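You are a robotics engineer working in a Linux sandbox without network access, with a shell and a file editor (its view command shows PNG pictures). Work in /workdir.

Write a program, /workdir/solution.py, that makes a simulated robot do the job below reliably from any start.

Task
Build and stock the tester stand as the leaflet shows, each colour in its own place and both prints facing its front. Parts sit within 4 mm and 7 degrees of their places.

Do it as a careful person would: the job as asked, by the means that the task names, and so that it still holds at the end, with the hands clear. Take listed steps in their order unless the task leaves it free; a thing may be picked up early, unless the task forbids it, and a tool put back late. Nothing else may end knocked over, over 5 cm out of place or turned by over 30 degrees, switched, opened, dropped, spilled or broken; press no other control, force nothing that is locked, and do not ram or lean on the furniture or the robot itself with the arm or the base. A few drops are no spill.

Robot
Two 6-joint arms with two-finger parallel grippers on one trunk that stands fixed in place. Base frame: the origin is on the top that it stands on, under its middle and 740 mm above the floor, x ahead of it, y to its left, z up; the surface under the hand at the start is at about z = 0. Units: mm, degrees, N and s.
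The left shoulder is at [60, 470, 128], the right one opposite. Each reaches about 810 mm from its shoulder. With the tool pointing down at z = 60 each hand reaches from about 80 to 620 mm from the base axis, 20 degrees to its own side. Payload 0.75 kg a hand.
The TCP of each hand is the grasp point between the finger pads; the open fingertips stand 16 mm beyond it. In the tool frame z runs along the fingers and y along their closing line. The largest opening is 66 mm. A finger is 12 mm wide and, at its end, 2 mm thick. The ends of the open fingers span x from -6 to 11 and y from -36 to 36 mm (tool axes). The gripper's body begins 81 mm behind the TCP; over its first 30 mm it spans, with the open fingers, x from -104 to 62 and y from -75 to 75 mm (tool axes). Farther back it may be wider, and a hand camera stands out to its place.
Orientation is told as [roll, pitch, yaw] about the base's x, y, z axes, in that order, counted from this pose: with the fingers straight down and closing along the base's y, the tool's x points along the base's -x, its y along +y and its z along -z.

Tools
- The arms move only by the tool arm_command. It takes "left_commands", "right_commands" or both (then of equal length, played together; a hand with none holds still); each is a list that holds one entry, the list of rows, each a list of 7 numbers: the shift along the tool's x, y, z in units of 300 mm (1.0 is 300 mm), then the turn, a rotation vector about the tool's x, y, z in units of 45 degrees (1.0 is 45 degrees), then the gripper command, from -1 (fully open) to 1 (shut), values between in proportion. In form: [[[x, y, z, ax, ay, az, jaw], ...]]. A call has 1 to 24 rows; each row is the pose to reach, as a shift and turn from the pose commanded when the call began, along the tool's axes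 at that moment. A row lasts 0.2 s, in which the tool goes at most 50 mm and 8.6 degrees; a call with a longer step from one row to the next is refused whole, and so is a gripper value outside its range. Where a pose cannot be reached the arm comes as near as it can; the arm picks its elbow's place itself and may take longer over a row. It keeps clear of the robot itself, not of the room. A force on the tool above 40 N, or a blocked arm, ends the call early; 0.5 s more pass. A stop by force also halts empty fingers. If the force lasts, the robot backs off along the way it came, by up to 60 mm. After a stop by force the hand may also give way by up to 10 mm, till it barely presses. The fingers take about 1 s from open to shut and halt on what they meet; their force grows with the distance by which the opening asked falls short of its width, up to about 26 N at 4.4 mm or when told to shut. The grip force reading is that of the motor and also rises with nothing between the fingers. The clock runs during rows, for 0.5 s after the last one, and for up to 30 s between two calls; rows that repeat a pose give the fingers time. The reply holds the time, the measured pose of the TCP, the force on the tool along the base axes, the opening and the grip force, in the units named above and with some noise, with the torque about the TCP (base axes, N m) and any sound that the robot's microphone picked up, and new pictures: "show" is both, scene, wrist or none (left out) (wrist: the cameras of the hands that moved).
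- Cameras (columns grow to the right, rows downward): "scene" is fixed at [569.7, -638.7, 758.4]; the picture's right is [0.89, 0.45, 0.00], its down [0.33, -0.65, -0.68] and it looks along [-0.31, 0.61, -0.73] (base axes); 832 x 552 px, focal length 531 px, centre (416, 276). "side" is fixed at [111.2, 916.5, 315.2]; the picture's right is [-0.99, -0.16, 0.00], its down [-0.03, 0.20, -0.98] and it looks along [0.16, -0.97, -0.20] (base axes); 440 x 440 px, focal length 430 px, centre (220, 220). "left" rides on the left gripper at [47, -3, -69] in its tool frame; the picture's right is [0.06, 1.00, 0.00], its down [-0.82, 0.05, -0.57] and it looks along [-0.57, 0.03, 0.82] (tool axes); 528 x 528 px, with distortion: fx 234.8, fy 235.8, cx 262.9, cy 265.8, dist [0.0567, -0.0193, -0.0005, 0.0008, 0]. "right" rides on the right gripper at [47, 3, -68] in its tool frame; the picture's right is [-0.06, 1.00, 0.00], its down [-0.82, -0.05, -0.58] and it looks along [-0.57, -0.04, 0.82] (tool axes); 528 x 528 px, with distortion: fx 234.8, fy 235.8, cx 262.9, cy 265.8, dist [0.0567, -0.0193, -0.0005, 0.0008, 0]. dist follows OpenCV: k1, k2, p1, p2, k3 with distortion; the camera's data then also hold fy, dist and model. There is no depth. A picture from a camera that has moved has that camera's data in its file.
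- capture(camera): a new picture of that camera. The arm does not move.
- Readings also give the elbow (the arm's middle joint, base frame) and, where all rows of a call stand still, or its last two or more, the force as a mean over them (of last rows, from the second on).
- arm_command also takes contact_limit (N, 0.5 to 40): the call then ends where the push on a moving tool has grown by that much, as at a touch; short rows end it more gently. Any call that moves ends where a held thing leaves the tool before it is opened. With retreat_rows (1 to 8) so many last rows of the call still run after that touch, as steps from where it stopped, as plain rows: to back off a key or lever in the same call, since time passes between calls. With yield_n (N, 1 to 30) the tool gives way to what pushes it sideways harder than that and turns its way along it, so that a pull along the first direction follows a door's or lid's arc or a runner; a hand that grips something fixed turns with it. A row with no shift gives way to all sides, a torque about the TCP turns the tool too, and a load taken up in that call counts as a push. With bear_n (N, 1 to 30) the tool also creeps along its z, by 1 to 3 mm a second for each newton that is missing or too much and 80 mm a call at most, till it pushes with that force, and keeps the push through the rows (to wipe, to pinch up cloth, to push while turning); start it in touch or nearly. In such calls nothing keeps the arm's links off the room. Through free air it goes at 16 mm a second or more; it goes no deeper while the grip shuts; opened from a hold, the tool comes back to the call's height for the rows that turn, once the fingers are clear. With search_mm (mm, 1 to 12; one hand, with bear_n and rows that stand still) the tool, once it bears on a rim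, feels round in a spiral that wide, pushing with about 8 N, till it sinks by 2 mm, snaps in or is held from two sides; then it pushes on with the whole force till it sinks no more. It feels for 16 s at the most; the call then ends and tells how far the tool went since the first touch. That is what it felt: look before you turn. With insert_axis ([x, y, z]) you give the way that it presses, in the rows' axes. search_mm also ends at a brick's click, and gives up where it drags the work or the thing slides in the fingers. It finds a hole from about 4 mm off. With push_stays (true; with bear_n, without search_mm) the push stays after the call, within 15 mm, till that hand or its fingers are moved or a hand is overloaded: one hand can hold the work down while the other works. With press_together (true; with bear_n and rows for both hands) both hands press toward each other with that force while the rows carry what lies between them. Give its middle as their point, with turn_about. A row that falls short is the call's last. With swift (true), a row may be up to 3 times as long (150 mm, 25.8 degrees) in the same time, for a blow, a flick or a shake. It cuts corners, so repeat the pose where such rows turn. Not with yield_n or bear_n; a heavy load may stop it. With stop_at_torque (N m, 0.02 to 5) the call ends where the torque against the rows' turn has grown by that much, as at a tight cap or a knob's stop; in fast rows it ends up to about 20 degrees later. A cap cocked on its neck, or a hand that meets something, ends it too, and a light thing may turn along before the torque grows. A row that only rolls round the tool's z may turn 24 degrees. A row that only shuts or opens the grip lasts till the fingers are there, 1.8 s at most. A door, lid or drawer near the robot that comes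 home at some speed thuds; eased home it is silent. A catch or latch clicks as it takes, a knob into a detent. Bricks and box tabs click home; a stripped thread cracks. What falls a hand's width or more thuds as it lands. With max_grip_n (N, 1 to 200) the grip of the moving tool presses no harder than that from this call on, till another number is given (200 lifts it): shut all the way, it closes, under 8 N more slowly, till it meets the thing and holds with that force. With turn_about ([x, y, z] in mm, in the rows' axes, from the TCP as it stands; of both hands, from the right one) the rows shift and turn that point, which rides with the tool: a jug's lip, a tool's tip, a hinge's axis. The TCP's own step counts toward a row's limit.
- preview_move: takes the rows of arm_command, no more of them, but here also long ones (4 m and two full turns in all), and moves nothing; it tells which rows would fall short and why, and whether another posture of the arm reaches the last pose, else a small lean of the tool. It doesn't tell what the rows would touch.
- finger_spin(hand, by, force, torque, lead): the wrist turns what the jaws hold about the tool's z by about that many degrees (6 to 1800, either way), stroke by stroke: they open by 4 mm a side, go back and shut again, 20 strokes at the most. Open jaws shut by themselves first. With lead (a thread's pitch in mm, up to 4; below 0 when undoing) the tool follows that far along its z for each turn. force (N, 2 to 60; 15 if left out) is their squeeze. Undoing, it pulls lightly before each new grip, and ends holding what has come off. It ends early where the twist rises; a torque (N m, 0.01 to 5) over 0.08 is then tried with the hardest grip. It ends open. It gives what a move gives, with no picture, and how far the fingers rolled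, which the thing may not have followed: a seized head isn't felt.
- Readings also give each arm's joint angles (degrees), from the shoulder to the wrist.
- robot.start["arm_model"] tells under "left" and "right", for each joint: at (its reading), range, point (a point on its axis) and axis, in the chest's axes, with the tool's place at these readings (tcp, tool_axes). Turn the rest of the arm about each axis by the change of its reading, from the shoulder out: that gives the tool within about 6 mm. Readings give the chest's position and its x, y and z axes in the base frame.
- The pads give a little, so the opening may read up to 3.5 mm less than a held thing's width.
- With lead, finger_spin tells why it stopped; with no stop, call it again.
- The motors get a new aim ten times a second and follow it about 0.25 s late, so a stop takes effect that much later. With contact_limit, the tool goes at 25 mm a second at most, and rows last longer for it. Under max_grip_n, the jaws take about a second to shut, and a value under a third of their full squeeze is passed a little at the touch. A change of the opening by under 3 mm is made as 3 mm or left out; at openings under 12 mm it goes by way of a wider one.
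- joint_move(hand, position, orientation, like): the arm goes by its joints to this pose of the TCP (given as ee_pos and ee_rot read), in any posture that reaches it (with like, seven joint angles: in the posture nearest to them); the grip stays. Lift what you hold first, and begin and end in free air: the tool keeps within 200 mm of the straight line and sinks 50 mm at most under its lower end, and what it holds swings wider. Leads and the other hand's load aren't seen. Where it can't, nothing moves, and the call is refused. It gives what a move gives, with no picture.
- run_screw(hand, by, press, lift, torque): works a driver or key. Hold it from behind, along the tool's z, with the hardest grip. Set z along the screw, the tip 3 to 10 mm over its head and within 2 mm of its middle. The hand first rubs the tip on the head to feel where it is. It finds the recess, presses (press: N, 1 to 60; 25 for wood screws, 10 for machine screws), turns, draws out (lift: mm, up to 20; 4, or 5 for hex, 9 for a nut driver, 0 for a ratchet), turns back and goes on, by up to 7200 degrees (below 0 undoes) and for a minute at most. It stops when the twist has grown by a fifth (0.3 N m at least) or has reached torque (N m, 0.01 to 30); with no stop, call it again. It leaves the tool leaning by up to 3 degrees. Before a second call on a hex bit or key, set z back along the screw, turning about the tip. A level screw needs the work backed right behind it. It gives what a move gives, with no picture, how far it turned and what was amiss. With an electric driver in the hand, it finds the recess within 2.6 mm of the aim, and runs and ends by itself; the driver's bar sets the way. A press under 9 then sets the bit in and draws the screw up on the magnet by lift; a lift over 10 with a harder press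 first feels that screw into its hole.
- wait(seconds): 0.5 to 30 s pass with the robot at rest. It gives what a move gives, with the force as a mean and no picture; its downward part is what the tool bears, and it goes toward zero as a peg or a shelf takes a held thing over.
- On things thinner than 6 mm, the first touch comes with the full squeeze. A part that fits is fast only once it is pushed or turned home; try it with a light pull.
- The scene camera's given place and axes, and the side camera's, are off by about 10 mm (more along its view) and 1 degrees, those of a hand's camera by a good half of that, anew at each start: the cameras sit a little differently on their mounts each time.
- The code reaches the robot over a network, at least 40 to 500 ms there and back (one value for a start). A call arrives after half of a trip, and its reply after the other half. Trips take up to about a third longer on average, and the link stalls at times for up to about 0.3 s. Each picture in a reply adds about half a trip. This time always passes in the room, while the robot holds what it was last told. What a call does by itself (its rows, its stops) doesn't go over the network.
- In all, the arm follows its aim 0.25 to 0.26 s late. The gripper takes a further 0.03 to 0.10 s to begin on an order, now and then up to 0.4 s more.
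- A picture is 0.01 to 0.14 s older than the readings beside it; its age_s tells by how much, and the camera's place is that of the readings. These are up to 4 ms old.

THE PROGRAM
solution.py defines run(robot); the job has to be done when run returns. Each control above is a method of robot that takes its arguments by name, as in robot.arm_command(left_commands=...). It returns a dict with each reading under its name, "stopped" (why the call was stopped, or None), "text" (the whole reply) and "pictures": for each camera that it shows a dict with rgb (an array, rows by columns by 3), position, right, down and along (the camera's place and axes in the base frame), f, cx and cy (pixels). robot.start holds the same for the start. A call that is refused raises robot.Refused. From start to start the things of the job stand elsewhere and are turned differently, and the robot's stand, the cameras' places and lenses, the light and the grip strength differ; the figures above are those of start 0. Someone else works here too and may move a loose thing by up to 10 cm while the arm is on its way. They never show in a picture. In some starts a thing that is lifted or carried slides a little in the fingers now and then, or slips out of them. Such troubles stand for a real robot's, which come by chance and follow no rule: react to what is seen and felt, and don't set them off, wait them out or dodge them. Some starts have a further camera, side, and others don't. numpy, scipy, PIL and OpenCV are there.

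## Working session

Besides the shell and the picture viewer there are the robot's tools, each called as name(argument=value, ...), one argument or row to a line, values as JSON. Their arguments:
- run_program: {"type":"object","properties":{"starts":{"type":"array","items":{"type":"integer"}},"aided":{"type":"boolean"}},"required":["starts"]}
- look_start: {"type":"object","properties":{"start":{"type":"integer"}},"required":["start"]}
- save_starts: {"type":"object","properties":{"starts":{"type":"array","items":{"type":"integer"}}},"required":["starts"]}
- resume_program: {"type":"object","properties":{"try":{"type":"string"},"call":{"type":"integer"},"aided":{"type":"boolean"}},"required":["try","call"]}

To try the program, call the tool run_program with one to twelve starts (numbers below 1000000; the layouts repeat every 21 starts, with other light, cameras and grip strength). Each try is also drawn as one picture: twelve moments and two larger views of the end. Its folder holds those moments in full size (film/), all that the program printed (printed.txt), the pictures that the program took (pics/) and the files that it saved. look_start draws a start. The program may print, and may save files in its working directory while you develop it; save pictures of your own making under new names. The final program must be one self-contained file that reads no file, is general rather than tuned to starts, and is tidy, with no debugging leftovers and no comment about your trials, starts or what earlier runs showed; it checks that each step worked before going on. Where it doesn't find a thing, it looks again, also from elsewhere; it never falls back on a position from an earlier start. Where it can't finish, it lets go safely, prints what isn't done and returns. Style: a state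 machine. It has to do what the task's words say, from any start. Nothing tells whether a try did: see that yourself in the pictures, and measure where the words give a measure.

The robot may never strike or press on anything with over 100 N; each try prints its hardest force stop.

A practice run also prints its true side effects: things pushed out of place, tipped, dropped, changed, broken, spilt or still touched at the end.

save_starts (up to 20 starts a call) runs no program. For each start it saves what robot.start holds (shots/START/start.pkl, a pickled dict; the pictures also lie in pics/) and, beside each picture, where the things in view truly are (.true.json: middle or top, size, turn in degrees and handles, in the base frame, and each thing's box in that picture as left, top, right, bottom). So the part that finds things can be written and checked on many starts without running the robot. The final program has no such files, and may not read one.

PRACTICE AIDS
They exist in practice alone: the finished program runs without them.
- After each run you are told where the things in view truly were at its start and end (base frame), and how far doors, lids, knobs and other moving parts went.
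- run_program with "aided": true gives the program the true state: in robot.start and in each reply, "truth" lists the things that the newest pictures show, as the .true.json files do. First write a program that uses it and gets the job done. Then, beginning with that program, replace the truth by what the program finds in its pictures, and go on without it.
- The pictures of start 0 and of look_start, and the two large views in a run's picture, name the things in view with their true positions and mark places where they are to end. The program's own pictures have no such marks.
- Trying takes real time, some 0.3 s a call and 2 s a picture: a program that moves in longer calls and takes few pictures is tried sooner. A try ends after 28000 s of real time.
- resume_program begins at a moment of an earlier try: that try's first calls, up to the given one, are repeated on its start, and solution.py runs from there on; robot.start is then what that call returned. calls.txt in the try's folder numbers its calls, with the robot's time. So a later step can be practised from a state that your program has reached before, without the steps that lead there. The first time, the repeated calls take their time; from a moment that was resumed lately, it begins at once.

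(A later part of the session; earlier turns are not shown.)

```bash
cd /workdir && ls dev/src && wc -l dev/src/*.py && grep -n "TABLE\|UNSEEN_PARTS" dev/src/*.py && ls runs | tail -15
```

```text
10_geometry.py
20_chain.py
30_arm.py
40_view.py
45_room.py
50_parts.py
60_find.py
65_survey.py
67_fallen.py
70_cell.py
80_transfer.py
90_job.py
   172 dev/src/10_geometry.py
    78 dev/src/20_chain.py
   210 dev/src/30_arm.py
   275 dev/src/40_view.py
   127 dev/src/45_room.py
   360 dev/src/50_parts.py
   118 dev/src/60_find.py
   209 dev/src/65_survey.py
   181 dev/src/67_fallen.py
   195 dev/src/70_cell.py
   283 dev/src/80_transfer.py
   457 dev/src/90_job.py
  2665 total
dev/src/65_survey.py:5:TABLE = ((-70, 640), (-560, 430))
dev/src/65_survey.py:111:    grid = ground_grid(*TABLE, 16, 5)
dev/src/70_cell.py:8:UNSEEN_PARTS = [block(700, 1300, 0, 80, 300), block(330, 700, 0, 145, 300, 440)]
dev/src/70_cell.py:19:        self.fixtures = {"robot": POST + bases, "beyond": BEYOND, "unseen parts": UNSEEN_PARTS,
dev/src/90_job.py:37:    return tuple((max(low, middle - radius), min(high, middle + radius)) for (low, high), middle in zip(TABLE, point))
dev/src/90_job.py:124:                part.place = find_deck(views, cell.occluders(), TABLE)
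dev/src/90_job.py:130:                part.place = (find_pot if part.kind is POT else find_lipstick)(views, part, cell.occluders(), TABLE)
dev/src/90_job.py:404:            self.cell.keep_off([UNSEEN_PARTS[0], block(300, 300, 0, height, *part.last_seen[:2])])
040_start181
040_start182
040_start183
041_start184
041_start185
041_start186
041_start187
041_start188
041_start189
041_start190
041_start191
041_start192
041_start193
041_start194
041_start195
```

```bash
cd /workdir && cat dev/src/65_survey.py
```

```text
# ---------------------------------------------------------------- finding the kit in several views

TABLE = ((-70, 640), (-560, 430))
CLEAR = 0.44
LIPSTICK_TINTS = dict(beige=(-0.03, 0.05, 0.04), pink=(0.0, 0.42, 0.52), orange=(-0.43, 0.63, -0.33),
                      red=(-0.68, 1.0, 0.35), purple=(-0.52, 0.38, 0.92), brown=(-0.9, 0.2, 0.1))
POT_TINTS = dict(green=(-0.16, -0.62, -0.06), yellow=(0.0, -0.05, -0.58), blue=(-0.1, -0.58, 0.7))
DECK_TINT, RACK_TINT = (-0.14, 0.56, 0.54), (-0.18, -0.22, 0.38)
PRINT_TINT, PAPER_TINT, SHADE_TINT = (-0.35, 0.62, 0.48), (0.15, -0.17, 0.26), (-1.5, 0, 0.2)


def tint_distance(tints, reference):
    return norm((tints - reference) * [0.45, 1, 1])


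def likeness(reference, width=0.18):
    return lambda tints: np.exp(-0.5 * (tint_distance(tints, reference) / width) ** 2)


def cap_likeness(colour):
    """Like a lipstick's cap of this colour, and more purple than the table, which is itself nearly beige."""
    like_cap = likeness(LIPSTICK_TINTS[colour], 0.25)
    return lambda tints: like_cap(tints) * np.clip((tints[..., 1] + tints[..., 2] - 0.02) / 0.07, 0, 1)


def darkness(least=0.35):
    return lambda tints: np.clip((-tints[..., 0] - least) / 0.5, 0, 1)


def evidence_maps(views, grid, judges, occluders):
    """For each judge, what the views together say of each grid point, from 0 to 1; nearer views count for more."""
    totals, weights = np.zeros((len(judges),) + grid.shape[:-1]), np.full(grid.shape[:-1], 0.25)
    for view in views:
        distance = norm(grid - view.camera[:3, 3])
        near = distance < 600
        if near.any():
            tints, valid = view.tints_at(grid[near], occluders)
            near[near] = valid
            worth = (300 / np.maximum(distance[near], 200)) ** 2
            totals[:, near] += worth * np.array([judge(tints[valid]) for judge in judges])
            weights[near] += worth
    return totals / weights


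def spots(evidence, grid, radius, count, occluders):
    """The places of the most distinct round patches of evidence that lie clear of the solids."""
    cell = grid[0, 1, 0] - grid[0, 0, 0]
    smooth = cv2.GaussianBlur(evidence, (0, 0), 0.5 * radius / cell)
    circle = np.array([(np.cos(angle), np.sin(angle)) for angle in np.arange(12) * np.pi / 6])
    ring = np.round(2 * radius / cell * circle).astype(int)
    scores = smooth - np.sort([np.roll(smooth, step, (0, 1)) for step in ring], 0)[-4:].mean(0)
    for solid in occluders:
        scores[solid.distance(grid) < radius] = 0
    found = []
    while len(found) < count and scores.max() > 0.02:
        point = grid[np.unravel_index(scores.argmax(), scores.shape)]
        found.append(planar(*point[:2]))
        scores[norm(grid - point) < 2 * radius] = 0
    return found


def best_views(views, model, place, occluders, count):
    """The views that show most of the model's edges, and show them largest."""
    def worth(view):
        camera = view.camera
        edges = visible_edges(model, camera, place, occluders)
        valid = view.colours_at(apply(place, edges[:, :3]), camera)[1] if len(edges) else np.zeros(0)
        share = valid.sum() / len(model(apply(inv(place), camera[:3, 3])))
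        return (share > 0.4) * share ** 2 / max(norm(camera[:3, 3] - place[:3, 3]), 200)
    corners = apply(place, model(np.array([0, 0, 300.0]))[::7, :3])
    views = sorted(views,
                   key=lambda view: -view.colours_at(corners)[1].mean() / norm(view.camera[:3, 3] - place[:3, 3]))
    rated = sorted(((worth(view), view) for view in views[:2 * count + 2]), key=lambda pair: -pair[0])
    return [view for value, view in rated[:count] if value > 0.35 * rated[0][0]]


def fit_standing(views, model, guesses, mm, degrees, occluders, reaches=(8, 5, 3, 2)):
    """Fits a thing that stands level to the best of the views. Returns its place and how clearly it shows there."""
    def fit(view, guess, mm, degrees, reaches):
        return match_edges(view, view.camera, model, guess, leeway(view.camera, guess, mm, degrees, (1, 0.25)),
                           reaches, occluders)

    views = best_views(views, model, guesses[0], occluders, 4)
    if not views:
        return guesses[0], 0.0
    height = guesses[0][2, 3]
    first = max((fit(view, guess, mm, degrees, reaches) for view in views for guess in guesses),
                key=lambda match: match.clarity)
    place = levelled(first.place, height)
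    matches = [fit(view, place, 1.5, degrees / 3, (4, 3, 2)) for view in views]
    clarities = np.array([match.clarity for match in matches])
    mean = np.average([untwist(inv(place) @ match.place) for match in matches], 0, clarities ** 3 + 1e-9)
    return levelled(place @ twist(mean), height), clarities.mean()


def stocked_rack_edges(eye):
    members = [(Part(name, kind), RACK_PLACES[name]) for name, kind in RACK_KINDS.items()]
    edges = group_edges(eye, rack_edges(eye), members, RACK_KINDS.values())
    return edges[(edges[:, 2] > 18) | (edges[:, 9:12] == BLUISH).all(1)]


def clearest(fits):
    """The place of the clearest of these fits, if it is clear enough."""
    place, clarity = max(fits, key=lambda fit: fit[1], default=(None, 0))
    return place if clarity > CLEAR else None


def find_rack(views, occluders):
    grid = ground_grid(*TABLE, 16, 5)
    evidence = evidence_maps(views, grid, [likeness(RACK_TINT)], occluders)[0] - 0.15
    guess = best_placements(evidence, grid, rectangle(220, 195, 20), np.arange(0, 180, 5), 1)[0]
    return clearest(fit_standing(views, stocked_rack_edges, [guess @ planar(x, 0, yaw) for x in (0, 12, -12)], 10, 4,
                                 occluders, (16, 10, 6, 3, 2)) for yaw in (0, 90, 180, 270))


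def with_print_in_front(views, card, occluders):
    """The card's pose, turned round if need be so that its -y face is the printed one."""
    def redness(place):
        points = apply(place, [(x, -2, card.kind.height * share)
                               for x in range(-70, 71, 20) for share in (0.6, 0.75, 0.9)])
        facing = [view for view in views if apply(inv(place), view.camera[:3, 3])[1] < -60]
        samples = (view.tints_at(points, occluders) for view in facing)
        seen = [tints[valid, 1] for tints, valid in samples if valid.any()]
        return np.median(np.concatenate(seen)) if seen else PRINT_TINT[1] / 3
    return max((card.place, card.place @ turn(z=180)), key=redness)


def find_deck(views, occluders, area):
    grid = ground_grid(*area, REST_HEIGHT + 6, 4)
    evidence = evidence_maps(views, grid, [likeness(DECK_TINT)], occluders)[0] - 0.15
    guesses = best_placements(evidence, grid, rectangle(232, 56, 12), np.arange(0, 180, 3), 2)
    return clearest(fit_standing(views, Part("deck", DECK).edges, [shift(z=REST_HEIGHT) @ guess],
                                 6, 3, occluders, (12, 8, 5, 3, 2)) for guess in guesses)


def find_stand(views, model, occluders, area):
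    """Searches for the plinth with all that already stands on it."""
    grid = ground_grid(*area, PLINTH_TOP, 4)
    evidence = evidence_maps(views, grid, [likeness(PAPER_TINT, 0.25), likeness(DECK_TINT)], occluders).sum(0) - 0.3
    guesses = best_placements(evidence, grid, rectangle(232, 154, 20), np.arange(0, 180, 5), 3)
    return clearest(fit_standing(views, model, [guess @ planar(0, y, yaw) for y in (0, 14, -14)],
                                 12, 5, occluders, (20, 12, 7, 4, 2)) for guess in guesses for yaw in (0, 180))


def on_plan(xs, ys):
    """Where places of the plinth are drawn on the leaflet."""
    return apply(PLAN_ON_LEAFLET, [(x, y, 0) for x in xs for y in ys])


def find_leaflet(view):
    """Looks for the red bar amid grey paper that the leaflet's view from above shows."""
    shifts = ground_grid((380, 620), (-260, 260), 0, 3).reshape(-1, 1, 3)
    along = np.linspace(-100, 100, 9)
    bar, bar_valid = view.tints_at(shifts + on_plan(along, (ROW_Y - 19, ROW_Y + 19)))
    margins = np.vstack([on_plan(along, (62, 75)), on_plan((-132, 132), (-50, 0, 20, 40)),
                         on_plan((-104, -34, 34, 104), (-25, -50))])
    paper, paper_valid = view.tints_at(shifts + margins)
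    scores = ((likeness(PRINT_TINT, 0.3)(bar) * bar_valid).mean(1)
              * (likeness(PAPER_TINT, 0.25)(paper) * paper_valid).mean(1))
    pivot = shift(*on_plan([0], [0])[0])
    guesses = [shift(*shifts[scores.argmax(), 0]) @ pivot @ turn(z=yaw) @ inv(pivot) for yaw in (0, -3, 3, -6, 6)]
    matches = [match_edges(view, view.camera, leaflet_edges, guess, leeway(view.camera, guess, 8, 3, (1, 0.25)),
                           (6, 4, 3, 2, 2)) for guess in guesses]
    return max(matches, key=lambda match: match.clarity)


def read_colours(view, leaflet, xs, y, references):
    """The names of the colours drawn at these places of the plinth, or None if they are not plain to see."""
    seen = [view.tints_at(apply(leaflet, on_plan((x - 3, x, x + 3), (y - 3, y, y + 3)))) for x in xs]
    if not all(valid.all() for _, valid in seen):
        return None
    tints = np.array([np.median(tints, 0) for tints, _ in seen])
    distances = tint_distance(tints[:, None], np.array(list(references.values())))
    rows, columns = linear_sum_assignment(distances)
    return [list(references)[column] for column in columns] if distances[rows, columns].max() < 0.45 else None


def find_pot(views, pot, occluders, area, levels=(0,)):
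    grid = ground_grid(*area, max(levels) + 25, 4)
    evidence = evidence_maps(views, grid, [likeness(POT_TINTS[pot.colour])], occluders)[0]
    return clearest(fit_standing(views, pot.edges, [shift(z=level) @ guess], 5, 0.1, occluders)
                    for guess in spots(evidence, grid, 20, 2, occluders) for level in levels)


def lipstick_colour(views, place, occluders):
    """The name of the colour of the cap at this place, if it has one of the kit's."""
    points = apply(place, [(x, y, z) for x in (-3, 3) for y in (-3, 3) for z in (42, 52, 62, 70)])
    near = [view for view in views if norm(view.camera[:3, 3] - points[0]) < 500]
    seen = [tints[valid] for tints, valid in (view.tints_at(points, occluders) for view in near) if valid.any()]
    if not seen:
        return None
    distances = {name: tint_distance(np.median(np.vstack(seen), 0), tint) for name, tint in LIPSTICK_TINTS.items()}
    return min(distances, key=distances.get) if min(distances.values()) < 0.4 else None


def find_lipstick(views, lipstick, occluders, area, level=0):
    """Looks for a dark foot under a cap of the right colour."""
    grid = ground_grid(*area, level + 7, 3)
    foot = evidence_maps(views, grid, [darkness(0.7)], occluders)[0]
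    low, high = (evidence_maps(views, grid + z * UP, [cap_likeness(lipstick.colour)], occluders)[0] for z in (30, 55))
    evidence = np.sqrt(cv2.GaussianBlur(foot, (0, 0), 2) * np.sqrt(low * high))
    for guess in spots(evidence, grid + 5 * UP, 11, 8, occluders):
        guesses = [guess @ planar(0, 0, yaw, level) for yaw in (0, 30, 60)]
        place, clarity = fit_standing(views, lipstick.edges, guesses, 5, 15, occluders)
        if clarity > CLEAR + 0.03 and lipstick_colour(views, place, occluders) == lipstick.colour:
            return place
    return None
```

```bash
cd /workdir && cat dev/src/90_job.py
```

```text
# ---------------------------------------------------------------- the job

class State(enum.Enum):
    CALIBRATE = enum.auto()
    READ_LEAFLET = enum.auto()
    SURVEY = enum.auto()
    CHOOSE = enum.auto()
    SEARCH = enum.auto()
    APPROACH = enum.auto()
    GRASP = enum.auto()
    CARRY = enum.auto()
    FIND_STAND = enum.auto()
    ALIGN = enum.auto()
    INSERT = enum.auto()
    RELEASE = enum.auto()
    VERIFY = enum.auto()
    RECOVER = enum.auto()
    PUT_ASIDE = enum.auto()
    INSPECT = enum.auto()
    FINISH = enum.auto()
    END = enum.auto()


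SURVEY_SPOTS = dict(right=[(400, -130), (440, -270), (420, -420), (280, -400), (260, -250),
                           (240, -90), (80, -110), (60, -270)],
                    left=[(70, 130), (210, 230), (340, 230), (400, 90)])
SEARCH_OFFSETS = ((0, 0), (-170, 0), (0, -170), (0, 170), (170, 0))
ALL_ROUND = np.array([0, 180, 90, 270, 45, 225, 135, 315])
# Where a part is aimed, from the middle of its opening, in each further attempt to put it in.
AIM_OFFSETS = ((0, 0), (0, 0), (3.5, 0), (-3.5, 0), (0, 3), (0, -3))
MOST_SETBACKS = 10


def area_around(point, radius):
    return tuple((max(low, middle - radius), min(high, middle + radius)) for (low, high), middle in zip(TABLE, point))


class Job:
    """The state machine: each state has a method of its name, which returns the next state."""

    def __init__(self, robot):
        self.robot, self.cell = robot, Cell(robot)
        self.views = []
        self.part = self.transfer = None
        self.is_grip_sure = True
        self.setbacks = self.rounds = self.insertions = 0
        self.goal = self.mouth = None

    def run(self):
        state = State.CALIBRATE
        while state is not State.END:
            try:
                state = getattr(self, state.name.lower())()
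            except (Setback, self.robot.Refused) as setback:
                print("%s: %s" % (state.name.lower().replace("_", " "), setback))
                state = self.after_setback(state)

    def after_setback(self, state):
        counter = self.part or self
        counter.setbacks += 1
        following = State.RECOVER if self.part else state
        return State.FINISH if following is state and counter.setbacks > MOST_SETBACKS else following

    # ------------------------------------------------------------ getting to know the scene

    def calibrate(self):
        for arm in self.cell.arms:
            arm.take_control()
        self.cell.find_mounts()
        self.views = self.cell.calibrate()
        return State.READ_LEAFLET

    def read_leaflet(self):
        """Finds the leaflet and reads from it which colour goes where."""
        cell = self.cell
        for x, y in ((500, -120), (500, -240), (500, 0), (470, 120), (470, -60), (530, -180)):
            arm = cell.arms[y < 60]
            cell.park(cell.other(arm))
            view = cell.view_of(arm, (x, y, 50), (280, 320), attitudes((-20, 0, 20), (-25, -10)))
            match = view and find_leaflet(view)
            if match and match.clarity > 0.6:
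                lipsticks = read_colours(view, match.place, LIPSTICK_X, ROW_Y, LIPSTICK_TINTS)
                pots = read_colours(view, match.place, POT_X, POT_Y, POT_TINTS)
                if lipsticks and pots:
                    cell.fixtures["leaflet"] = [solid.at(levelled(match.place)) for solid in LEAFLET_SOLIDS]
                    cell.parts = kit(lipsticks, pots)
                    self.views.append(view)
                    return State.SURVEY
        raise Setback("the leaflet is not to be read")

    def survey(self):
        """Looks over the table, from other sides in each further round, till all parts are found."""
        cell = self.cell
        yaw = (0, 50, -50, 100, -100)[self.rounds % 5]
        self.rounds += 1
        for arm in reversed(cell.arms):
            cell.park(cell.other(arm))
            for spot in SURVEY_SPOTS[arm.name]:
                for steps in ((0,), (-12, 0, 12), (-25, 0, 25)):
                    view = cell.view_of(arm, (*spot, 0), (330,), attitudes(yaw + 1.5 * np.array(steps), steps, steps))
                    if view:
                        self.views.append(view)
                        break
        self.locate_parts()
        missing = [part.name for part in cell.parts if part.place is None]
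        if missing:
            self.views = self.views[-30:]
            raise Setback("not found yet: " + ", ".join(missing))
        del cell.fixtures["unseen parts"]
        self.views = []
        self.order_panels()
        return State.CHOOSE

    def locate_parts(self):
        """Looks in the views so far for the parts whose places are not known yet."""
        cell, views = self.cell, self.views
        parts = [part for part in cell.parts if part.place is None]
        if any(part.name in RACK_PLACES for part in parts):
            self.locate_rack([part for part in parts if part.name in RACK_PLACES])
        for part in parts:
            if part.kind is DECK:
                part.place = find_deck(views, cell.occluders(), TABLE)
                if part.place is not None:
                    cell.fixtures["rest"] = [solid.at(part.place) for solid in REST_SOLIDS]
        # The beige lipstick looks much like the table, so it is looked for when the others no longer mislead.
        for part in sorted(parts, key=lambda part: (part.kind is LIPSTICK, part.colour == "beige")):
            if part.kind in (POT, LIPSTICK):
                part.place = (find_pot if part.kind is POT else find_lipstick)(views, part, cell.occluders(), TABLE)

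    def locate_rack(self, parts):
        cell = self.cell
        rack = find_rack(self.views, cell.occluders())
        if rack is not None:
            cell.fixtures["rack"] = [RACK_BLOCK.at(rack)]
            for part in parts:
                part.place = rack @ RACK_PLACES[part.name]
            for part in parts:
                if isinstance(part.kind, Card):
                    part.place = with_print_in_front(self.views, part, cell.occluders((part,)))
                part.home = part.place

    def order_panels(self):
        """The seat that is harder to reach is filled first, so that the other can serve as a halfway stop."""
        cell = self.cell
        first, second = cell.parts[:2]
        costs = [best_transfer(cell, first, first.place, cell.plinth @ part.seat).cost for part in (first, second)]
        if costs[1] > costs[0]:
            first.seat, second.seat = second.seat, first.seat

    # ------------------------------------------------------------ taking a part

    def choose(self):
        """Takes on the leaflet's next step and plans how to do it."""
        self.transfer = None
        self.part = next((part for part in self.cell.parts if not part.is_seated), None)
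        if self.part is None:
            return State.INSPECT
        if self.part.place is None:
            return State.SEARCH
        transfer = plan_transfer(self.cell, self.part)
        if transfer.arm is None:
            self.lose_track()
            raise Setback("no grip takes the %s to its seat" % self.part.name)
        self.part.tried_tools.append(self.part.place @ transfer.grip)
        self.transfer, self.insertions = transfer, 0
        return State.APPROACH

    def lose_track(self, point=None):
        part = self.part
        part.last_seen = (part.solids()[0].place[:3, 3] if point is None else point) * [1, 1, 0]
        part.place = part.socket = None

    def search(self):
        """Looks for a part that is not where it was: first near there and in its seat, then farther off."""
        cell, part = self.cell, self.part
        yaws = ALL_ROUND + 37 * part.setbacks
        seat = part.solids(cell.plinth @ part.seat)[0].place[:3, 3]
        looks = [(self.look_around, part.last_seen + (*offset, 0)) for offset in SEARCH_OFFSETS]
        looks.insert(0 if norm(seat[:2] - part.last_seen[:2]) < 20 else 1, (self.look_at_seat, seat))
        for look, spot in looks:
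            look(spot, yaws)
            if part.place is not None:
                del cell.fixtures["unseen parts"]
                return State.CHOOSE
        raise Setback("the %s is not to be found" % part.name)

    def look_at_seat(self, spot, yaws):
        distances = np.array([220, 280]) + self.part.kind.size / 2
        self.read_seat(self.cell.views_around(spot, 4, distances, yaws, (-40, -25)), self.part.seat, 2)

    def look_around(self, spot, yaws):
        """Notes the lost part's place if it is near this spot. One that has fallen is looked at again from above."""
        cell, part, size = self.cell, self.part, self.part.kind.size
        for _ in range(2):
            views = cell.views_around(spot, 4, np.array([240, 300]) + size / 2, yaws, (-10, 5))
            place = find_lost(views, part, cell.occluders((part,)), area_around(spot, 130 + size))
            if place is None or place[2, 2] > 0.999 or norm(part.solids(place)[0].place[:2, 3] - spot[:2]) < 50:
                break
            spot = part.solids(place)[0].place[:3, 3]
        part.place = place

    def approach(self):
        """Brings the open fingers round the part, aiming anew by a picture at each stage."""
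        cell, part = self.cell, self.part
        arm, hold, grip = self.transfer.arm, self.transfer.hold, self.transfer.grip
        cell.park(cell.other(arm))
        arm.opening = hold.taking
        cell.travel(arm, arm.joints(ready_pose(part.place, grip)))
        self.sight_part(3.0, (10, 7, 5, 3, 2, 2))
        for backing in (36 if part.kind is PANEL else 26, 5 if hold.is_shallow else 0):
            goal = part.place @ grip @ shift(z=-backing)
            arm.glide(goal)
            arm.settle(goal, PINCH, (1.2, 1.2, 2), 1.0, 5)
            moved_by = self.sight_part(1.0, (5, 3, 2, 2))
        if moved_by > 1.5:
            arm.settle(part.place @ grip @ shift(z=-backing), PINCH, (1.2, 1.2, 2), 1.0, 5)
        if hold.is_shallow:
            arm.touch_down(part.place @ grip)
        return State.GRASP

    def sight_part(self, slack, reaches):
        """Checks in a new picture that the part is still there, and corrects its place. Returns by how much."""
        part, arm = self.part, self.transfer.arm
        view = arm.look()
        covariance = leeway(view.camera, part.place, slack, slack, (0.5, 0.2))
        if is_in_stand(self.cell, part.place):
            covariance += spread(0, (slack / 2, slack / 4, 0))
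        # A part that lies, or is seen from low down, may mirror its surroundings and then shows other contrasts.
        for model in (part.edges, lambda eye: without_contrast(part.edges(eye))):
            match = match_edges(view, view.camera, model, part.place, covariance, reaches,
                                self.cell.obstacles(arm, (part,)))
            if match.clarity > CLEAR - 0.04:
                break
        else:
            self.lose_track()
            raise Setback("the %s is not where it was" % part.name)
        before, pinched = part.place, apply(self.transfer.grip, PINCH)
        part.place = levelled(match.place @ inv(before)) @ before
        part.place[:2, 3] += (apply(match.place, pinched) - apply(part.place, pinched))[:2]
        return norm(part.place[:2, 3] - before[:2, 3])

    def grasp(self):
        part, arm, grip = self.part, self.transfer.arm, self.transfer.grip
        arm.set_opening(0, 7)
        if abs(arm.gap + 1.2 - self.transfer.hold.width) > 2.2:
            self.lose_track()
            raise Setback("the fingers have not closed on the %s" % part.name)
        # The pads centre the part between them, but do not shift it along their faces.
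        miss = untwist(inv(part.place @ grip @ shift(*PINCH)) @ arm.tool() @ shift(*PINCH)) * [1, 0, 1, 0, 1, 0]
        arm.held, arm.width = part, self.transfer.hold.width
        arm.grip = grip @ shift(*PINCH) @ twist(miss) @ shift(*-PINCH)
        part.socket = None
        stands_true = part.place[2, 2] > 0.999 or isinstance(part.kind, Card)
        self.is_grip_sure = stands_true and not self.transfer.hold.is_shallow
        arm.glide(shift(z=lift_for(self.cell, part, part.place)) @ arm.tool(), is_free=False)
        return State.CARRY

    # ------------------------------------------------------------ putting it in

    def carry(self):
        cell, transfer, arm = self.cell, self.transfer, self.transfer.arm
        self.goal = self.mouth = transfer.goal if transfer.socket is None else cell.plinth @ transfer.socket
        cell.travel(arm, arm.joints(hover_pose(self.part.kind, self.goal, arm.grip)))
        return State.INSERT if transfer.socket is None else State.ALIGN

    def find_stand(self):
        """Looks for the plinth where it has been moved to."""
        cell, arm = self.cell, self.transfer.arm
        try:
            cell.keep_off([block(500, 500, 0, 145 if self.part.kind is STRIP else 95).at(cell.plinth)])
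            cell.park(arm)
            views = cell.views_around(cell.plinth[:3, 3], 3, (310, 360), ALL_ROUND + 37 * self.part.setbacks)
        finally:
            del cell.fixtures["unseen parts"]
        hidden = [solid for part in cell.parts if part.socket is None and part is not arm.held
                  for solid in part.solids()]
        place = find_stand(views, cell.stand_edges, hidden, area_around(cell.plinth[:3, 3], 300))
        if place is None:
            raise Setback("the plinth is not to be found")
        cell.move_plinth(place)
        cell.park(cell.other(arm))
        part, transfer = self.part, self.transfer
        sockets = [transfer.socket @ turn(z=angle) for angle in part.kind.symmetries]
        costs = [leaving_costs(cell, arm, part, cell.plinth @ socket, arm.grip[None], transfer.hold)[0]
                 for socket in sockets]
        transfer.socket = sockets[np.argmin(costs)]
        return State.PUT_ASIDE if min(costs) > 20 and part.kind in (POT, LIPSTICK) else State.CARRY

    def align(self):
        """Brings the part just above its opening, aiming anew by a picture at each stage."""
        cell, part, arm = self.cell, self.part, self.transfer.arm
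        for is_first in (True, False):
            view = arm.look()
            self.correct_grip(view)
            part.place = arm.held_place()
            if is_first or not part.kind.aside:
                plinth = cell.track_plinth(view)
            if plinth is None:
                part.setbacks += 1
                return State.FIND_STAND if part.setbacks <= MOST_SETBACKS else State.FINISH
            offset = shift(*AIM_OFFSETS[self.insertions % len(AIM_OFFSETS)])
            self.goal = plinth @ self.transfer.socket @ offset
            self.mouth = self.through_deck(view, plinth) @ offset if part.kind is LIPSTICK else self.goal
            foot = inv(arm.grip)[:3, 3]
            if isinstance(part.kind, Card):
                self.mouth, foot = card_pose(arm, self.goal, -4.5), leading_corner(arm)[1]
            entering = arm.joints(shift(z=part.kind.depth - 1) @ self.mouth @ arm.grip)
            hover = arm.tool(arm.raised_by_shoulder(entering, foot, 8))
            if is_first:
                arm.glide(shift(z=max(8, arm.tool()[2, 3] - hover[2, 3])) @ hover)
                arm.glide(hover)
                arm.settle(hover, foot, (1.5, 1.5, 2), 0.8, 4)
            elif arm.settle(hover, foot, part.kind.tolerance, 0.45, 10, self.goal) > 6:
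                raise Setback("the %s does not come to rest over its seat" % part.name)
        return State.INSERT

    def correct_grip(self, view):
        """Takes over what the picture shows of how the part sits between the pads."""
        arm = self.transfer.arm
        if self.is_grip_sure:
            arm.grip = slid_grip(view, arm, self.insertions > 0)
        else:
            arm.grip = measured_grip(view, arm)

    def through_deck(self, view, plinth):
        """The goal as the deck's hole has it; the deck has some play on its tabs."""
        deck = next(part for part in self.cell.parts if part.kind is DECK)
        others = [solid for part in self.cell.parts if part is not deck for solid in part.solids()]
        play = spread((1.0, 0.7, 0.5), (0.5, 0.3, 0.4))
        match = match_edges(view, view.camera, deck.edges, plinth @ deck.socket, play, (6, 4, 3, 2, 2), others)
        place = match.place if match.clarity > CLEAR else plinth @ deck.socket
        nominal = min((deck.seat @ turn(z=angle) for angle in DECK.symmetries),
                      key=lambda seat: abs(seat - deck.socket).sum())
        return place @ inv(nominal) @ self.transfer.socket

    def insert(self):
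        part, arm = self.part, self.transfer.arm
        if self.transfer.socket is None:
            self.correct_grip(arm.look())
            set_down(arm, self.goal @ arm.grip)
            return State.RELEASE
        self.insertions += 1
        left = sink(arm, self.goal, self.mouth)
        if left > part.kind.shortfall:
            raise Setback("the %s has stopped %.0f mm above its seat" % (part.name, left))
        return State.RELEASE

    def release(self):
        part, arm = self.part, self.transfer.arm
        arm.relax()
        part.place = self.goal.copy()
        if self.transfer.socket is None:
            part.place[:2, 3] = arm.held_place()[:2, 3]
        arm.held = None
        arm.set_opening(self.transfer.hold.leaving, 6)
        arm.glide(arm.tool() @ shift(z=-STAND_OFF), is_free=False)
        return State.CHOOSE if self.transfer.socket is None else State.VERIFY

    def verify(self):
        self.check_seat(self.transfer.arm, self.transfer.socket)
        return State.CHOOSE

    def check_seat(self, arm, socket):
        """Makes sure by pictures that the part sits in its socket."""
        cell, part = self.cell, self.part
        self.transfer = None
        views = itertools.chain(cell.side_views(arm, part, 3), cell.side_views(cell.other(arm), part, 2))
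        if not self.read_seat(views, socket):
            self.lose_track()
            raise Setback("the %s is not to be seen in its seat" % part.name)
        if part.socket is None:
            raise Setback("the %s does not sit right" % part.name)

    def read_seat(self, views, socket, needed=1):
        """Notes whether so many of the views show the part in this socket, or else where near it.

        Returns whether they show it at all.
        """
        cell, part = self.cell, self.part
        matches = []
        for match in filter(None, (seat_match(cell, view, part, socket) for view in views)):
            matches.append(match)
            if sum(map(sits_right, matches)) == needed:
                part.socket = socket @ levelled(match.place)
                part.place = cell.plinth @ part.socket
                return True
            if len(matches) > 2:
                break
        if len(matches) < needed:
            return False
        part.socket, part.place = None, cell.plinth @ socket @ max(matches, key=lambda match: match.clarity).place
        return True

    # ------------------------------------------------------------ setbacks and the end

    def recover(self):
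        """Gets the hands clear, and goes on from where things really are, unless that has failed too often."""
        part = self.part
        following = State.CHOOSE if self.transfer is None else self.withdraw()
        if part.place is None:
            height = min(2 * part.kind.size, 170)
            self.cell.keep_off([UNSEEN_PARTS[0], block(300, 300, 0, height, *part.last_seen[:2])])
        return following if part.setbacks <= MOST_SETBACKS else State.FINISH

    def withdraw(self):
        """Takes the hand back from where the setback came. Returns the state to go on with."""
        part, arm = self.part, self.transfer.arm
        if arm.holds():
            arm.relax()
            top = self.goal[2, 3] + part.kind.depth + 20 if self.goal is not None else 0
            arm.glide(shift(z=np.clip(top - arm.held_place()[2, 3], 5, 80)) @ arm.tool(), is_free=False)
            return State.PUT_ASIDE if part.kind in (POT, LIPSTICK) and part.setbacks % 4 == 0 else State.CARRY
        if arm.held is not None:
            # It has dropped out a moment before the arm could stop, so a little way back toward where it came from.
            before, now = (part.solids(place)[0].place[:3, 3] for place in (part.place, arm.held_place()))
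            arm.held = None
            self.lose_track(now + (before - now) * min(1, 60 / (norm(before - now) + 1e-9)))
        arm.set_opening(self.transfer.hold.leaving)
        backed = arm.tool() @ shift(z=-STAND_OFF)
        arm.glide(backed if arm.reaches(backed) else shift(z=30) @ arm.tool(), is_free=False)
        return State.CHOOSE

    def put_aside(self):
        """Leaves the part on the table, to take it up afresh."""
        leave_on_table(self.cell, self.transfer.arm)
        return State.CHOOSE

    def inspect(self):
        """Looks the whole stand over, in case a later step has disturbed an earlier one."""
        cell = self.cell
        yaws = yaw_of(cell.plinth) + np.array([60, 120, 90, 20, 160])
        views = cell.views_around(apply(cell.plinth, (0, 0, 50)), 2, (260, 310), yaws, (-40, -25))
        for part in cell.parts:
            if not any(sits_right(seat_match(cell, view, part, part.socket)) for view in views):
                self.part = part
                nearest = min(cell.arms, key=lambda arm: norm(arm.chain.shoulder - part.place[:3, 3]))
                self.check_seat(nearest, part.socket)
        return State.FINISH

    def finish(self):
        """Sets down what is still held, takes the hands away and tells what is not done."""
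        cell = self.cell
        for arm in cell.arms:
            for step in (leave_on_table, Cell.park):
                try:
                    step(cell, arm)
                except (Setback, self.robot.Refused) as setback:
                    print("finish: %s" % setback)
        undone = [part.name for part in cell.parts if not part.is_seated] if cell.parts else ["the whole stand"]
        print("Not done: %s." % ", ".join(undone) if undone else "The tester stand is built and stocked.")
        return State.END


def run(robot):
    Job(robot).run()
```

```bash
cd /workdir && cat dev/src/70_cell.py; ls runs/041_start194 runs/041_start194/film; cat runs/041_start194/printed.txt; ls runs/041_start194/pics | wc -l
```

```text
# ---------------------------------------------------------------- the two arms in their room

POST = [block(90, 90, 0, 700, is_round=True), block(130, 130, 0, 60, is_round=True)]
BEYOND = [block(500, 400, 0, 145, 400, 660)]
# Until the parts and the leaflet have been found, the arms keep clear of all the room where they might be.
UNSEEN_PARTS = [block(700, 1300, 0, 80, 300), block(330, 700, 0, 145, 300, 440)]
UNSEEN_LEAFLET = [solid.at(planar(425, y, 0)) for solid in LEAFLET_SOLIDS for y in (-140, 280, 700)]


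class Cell:
    """Both arms, what stands around them, and safe travel among it."""

    def __init__(self, robot):
        self.robot = robot
        self.arms = [Arm(robot, "left"), Arm(robot, "right")]
        bases = [block(230, 230, 0, 70, *arm.chain.shoulder[:2], is_round=True) for arm in self.arms]
        self.fixtures = {"robot": POST + bases, "beyond": BEYOND, "unseen parts": UNSEEN_PARTS,
                         "leaflet": UNSEEN_LEAFLET}
        self.plinth = None
        self.parts = []

    def other(self, arm):
        return self.arms[arm is self.arms[0]]

    def obstacles(self, arm, ignored=(), with_plinth=True):
        """What this arm has to keep clear of; without an arm, all but the robot."""
        solids = [solid for group in self.fixtures.values() for solid in group]
        if arm is not None:
            solids += arm_solids(self.other(arm))
            ignored = (*ignored, arm.held)
        if self.plinth is not None and with_plinth:
            solids.append(PLINTH_BLOCK.at(self.plinth))
        return solids + [solid for part in self.parts if part not in ignored for solid in part.solids()]

    def occluders(self, ignored=(), with_plinth=True):
        """The solids that are known to stand in the way of a view."""
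        unseen = self.fixtures.get("unseen parts", []) + UNSEEN_LEAFLET
        return [solid for solid in self.obstacles(None, ignored, with_plinth) if solid not in unseen]

    def skin(self, arm):
        return hand_skin(arm.opening) if arm.held is None else loaded_skin(arm.held.kind, arm.width, arm.grip)

    def travel(self, arm, goal):
        """Takes the arm through free air to these joint readings."""
        ends, skin, solids = np.array([arm.q, goal]), self.skin(arm), self.obstacles(arm)
        path = plan_path(arm, ends, skin, solids, 12) or plan_path(arm, ends, skin, solids, 3)
        if path is None:
            raise Setback("no free way for the %s arm" % arm.name)
        arm.follow(path)

    def park(self, arm):
        goal = arm.joints(pose(TOOL_DOWN, arm.chain.shoulder * [0, 0.92, 0] + [280, 0, 230]))
        if abs(goal - arm.q)[:3].max() > 3 * DEG:
            self.travel(arm, goal)

    def free(self, arm, tools, room=15.0):
        """Those of the tool poses that the arm reaches with room to spare."""
        tools = tools[arm.reaches(tools)]
        if not len(tools):
            return tools
        return tools[arm_clearance(arm, arm.joints(tools), self.skin(arm), self.obstacles(arm)) >= room]

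    def keep_off(self, solids):
        """Lifts the hands straight out of this room, where lost things may be; later travel keeps clear of it."""
        self.fixtures["unseen parts"] = solids
        for arm in self.arms:
            lifted = self.free(arm, np.array([shift(z=z) @ arm.tool() for z in range(0, 200, 10)]), 0)
            if len(lifted) and lifted[0, 2, 3] > arm.tool()[2, 3] + 5:
                arm.glide(lifted[0], 15)

    def nearest(self, arm, tools):
        """The joint readings of the tool pose that takes the least travel and the least bent wrist."""
        q = arm.joints(tools)
        return q[(abs(q - arm.q) @ [2, 2, 2, 1, 1, 0.4] + abs(q[:, 3])).argmin()]

    def find_mounts(self):
        for arm in self.arms:
            mount = find_mount(View(self.robot.start["pictures"][arm.name], arm))
            for x in (260, 200, 320):
                if mount is None:
                    self.travel(arm, arm.joints(pose(TOOL_DOWN, (x, arm.chain.shoulder[1] * 0.6, 230))))
                    mount = find_mount(arm.look())
            if mount is None:
                raise Setback("the %s camera does not show the fingers" % arm.name)
            arm.rough_mount = mount

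    def first_sight_of_plinth(self, arm):
        known = [] if self.plinth is None else [self.plinth[:2, 3]]
        orientations = attitudes((-30, 0, 30), (0,), (-20, -10, 0, 10, 20))
        for x, y in known + [(250, 20), (150, 20), (340, 20), (250, 120), (250, -80), (150, 120), (150, -80)]:
            tools = self.free(arm, viewpoints(arm, (x, y, 0), (340,), orientations))
            if len(tools):
                self.travel(arm, self.nearest(arm, tools))
                view = arm.look()
                match = find_plinth(view)
                if match:
                    return view, match
        raise Setback("the plinth is not to be seen")

    def calibrate(self):
        """Learns where each hand truly is by looking at the plinth from many postures. Returns the views."""
        sightings = []
        for arm in self.arms:
            self.park(self.other(arm))
            view, match = self.first_sight_of_plinth(arm)
            sightings.append((view, inv(view.camera) @ match.place, match.covariance))
            self.plinth, misses = calibrate(self.arms, sightings, levelled(match.place))
            orientations = attitudes(range(-180, 180, 20), (-30, -15, 0, 15, 30), (-25, 0, 25))
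            tools = self.free(arm, viewpoints(arm, self.plinth[:3, 3], (215, 270), orientations), 22)
            for goal in sorted(informative(arm, tools, 8), key=lambda q: q[5]):
                self.travel(arm, goal)
                view = arm.look()
                match = find_plinth(view)
                if match:
                    sightings.append((view, inv(view.camera) @ match.place, match.covariance))
                    self.plinth, misses = calibrate(self.arms, sightings, self.plinth)
            if sum(sighting[0].arm is arm and miss < 4 for sighting, miss in zip(sightings, misses)) < 5:
                raise Setback("too few clear views of the plinth from the %s hand" % arm.name)
        return [sighting[0] for sighting in sightings]

    def widen_view(self, arm):
        """Has the empty fingers open with the next move, if there is room for that."""
        if arm_clearance(arm, arm.q[None], hand_skin(Arm.OPEN), self.occluders())[0] > 3:
            arm.opening = Arm.OPEN

    def view_of(self, arm, target, distances, orientations, room=15.0):
        """A picture of the target from the handiest of these viewpoints, or None if none is to be had."""
        tools = self.free(arm, viewpoints(arm, target, distances, orientations), room)
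        if not len(tools):
            return None
        self.travel(arm, self.nearest(arm, tools))
        return arm.look()

    def views_around(self, target, count, distances, yaws, tilts=(-20, 0, 20)):
        """Pictures of the target from so many of these sides, taken by whichever empty hand gets there."""
        views = []
        for yaw in yaws:
            orientations = attitudes((yaw - 20, yaw, yaw + 20), tilts, (-15, 0, 15))
            for arm in sorted(self.arms, key=lambda arm: norm(arm.chain.shoulder - target)):
                is_wanted = len(views) < count and arm.held is None
                if is_wanted and arm.reaches(viewpoints(arm, target, distances, orientations)).any():
                    self.park(self.other(arm))
                    self.widen_view(arm)
                    view = self.view_of(arm, target, distances, orientations)
                    if view:
                        views.append(view)
                        break
        return views

    def side_views(self, arm, part, count):
        """Yields pictures of the part from aslant, where heights show; each from another side, the clearest first."""
        self.park(self.other(arm))
        self.widen_view(arm)
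        body = part.solids()[0]
        distances = np.array([190, 240]) + max(0, 2.5 * body.half[2] - 95)
        orientations = attitudes(range(-180, 180, 30), (-45, -30, -10))
        tools = self.free(arm, viewpoints(arm, body.place[:3, 3], distances, orientations))
        if len(tools):
            q, occluders, cameras = arm.joints(tools), self.occluders((part,)), tools @ arm.mount()
            sights = body.local(cameras[:, :3, 3])
            seen = np.array([len(visible_edges(part.edges, camera, part.place, occluders)) for camera in cameras])
            broadside = abs(sights[:, :2]) @ body.half[1::-1] / norm(sights) / norm(body.half[:2])
            merits = seen / max(seen.max(), 1) + np.minimum(broadside, 0.65) - 0.06 * abs(q - arm.q).sum(1)
            merits[~part.kind.is_telling(sights)] = -np.inf
            for _ in range(count):
                if merits.max() > -np.inf:
                    best = merits.argmax()
                    merits[norm(tools[:, :3, 0] - tools[best, :3, 0]) < 0.6] = -np.inf
                    self.travel(arm, q[best])
                    yield arm.look()

    def stand_edges(self, eye):
        members = [(part, part.socket) for part in self.parts if part.socket is not None]
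        return group_edges(eye, plinth_edges(eye), members, (DECK, POT))

    def move_plinth(self, place):
        self.plinth = levelled(place)
        for part in self.parts:
            if part.socket is not None:
                part.place = self.plinth @ part.socket

    def track_plinth(self, view):
        """The plinth's pose as this view has it, small errors of the arm included; None if it is not where it was."""
        occluders = [solid.at(part.place) for part in self.parts if part.socket is None and part.place is not None
                     for solid in part.kind.blinds]
        for mm, degrees, reaches in ((2, 0.5, (8, 5, 3, 2, 2)), (8, 3, (24, 16, 10, 6, 3, 2))):
            match = match_edges(view, view.camera, self.stand_edges, self.plinth,
                                leeway(view.camera, self.plinth, mm, degrees, (1, 0.3)), reaches, occluders)
            if match.clarity > CLEAR or match.count < 20:
                if match.count > 70:
                    self.move_plinth(match.place)
                return match.place
        return None
runs/041_start194:
calls.txt
film
film.png
pics
printed.txt
solution.py

runs/041_start194/film:
00_0s.png
01_53s.png
02_121s.png
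03_275s.png
04_433s.png
05_673s.png
06_925s.png
07_1138s.png
08_1402s.png
09_1928s.png
10_2371s.png
11_2786s.png
approach: the green balm pot is not where it was
search: the green balm pot is not to be found
search: the green balm pot is not to be found
search: the green balm pot is not to be found
search: the green balm pot is not to be found
search: the green balm pot is not to be found
search: the green balm pot is not to be found
search: the green balm pot is not to be found
search: the green balm pot is not to be found
search: the green balm pot is not to be found
search: the green balm pot is not to be found
Not done: green balm pot, yellow balm pot, blue balm pot, header card, front strip.
674
```

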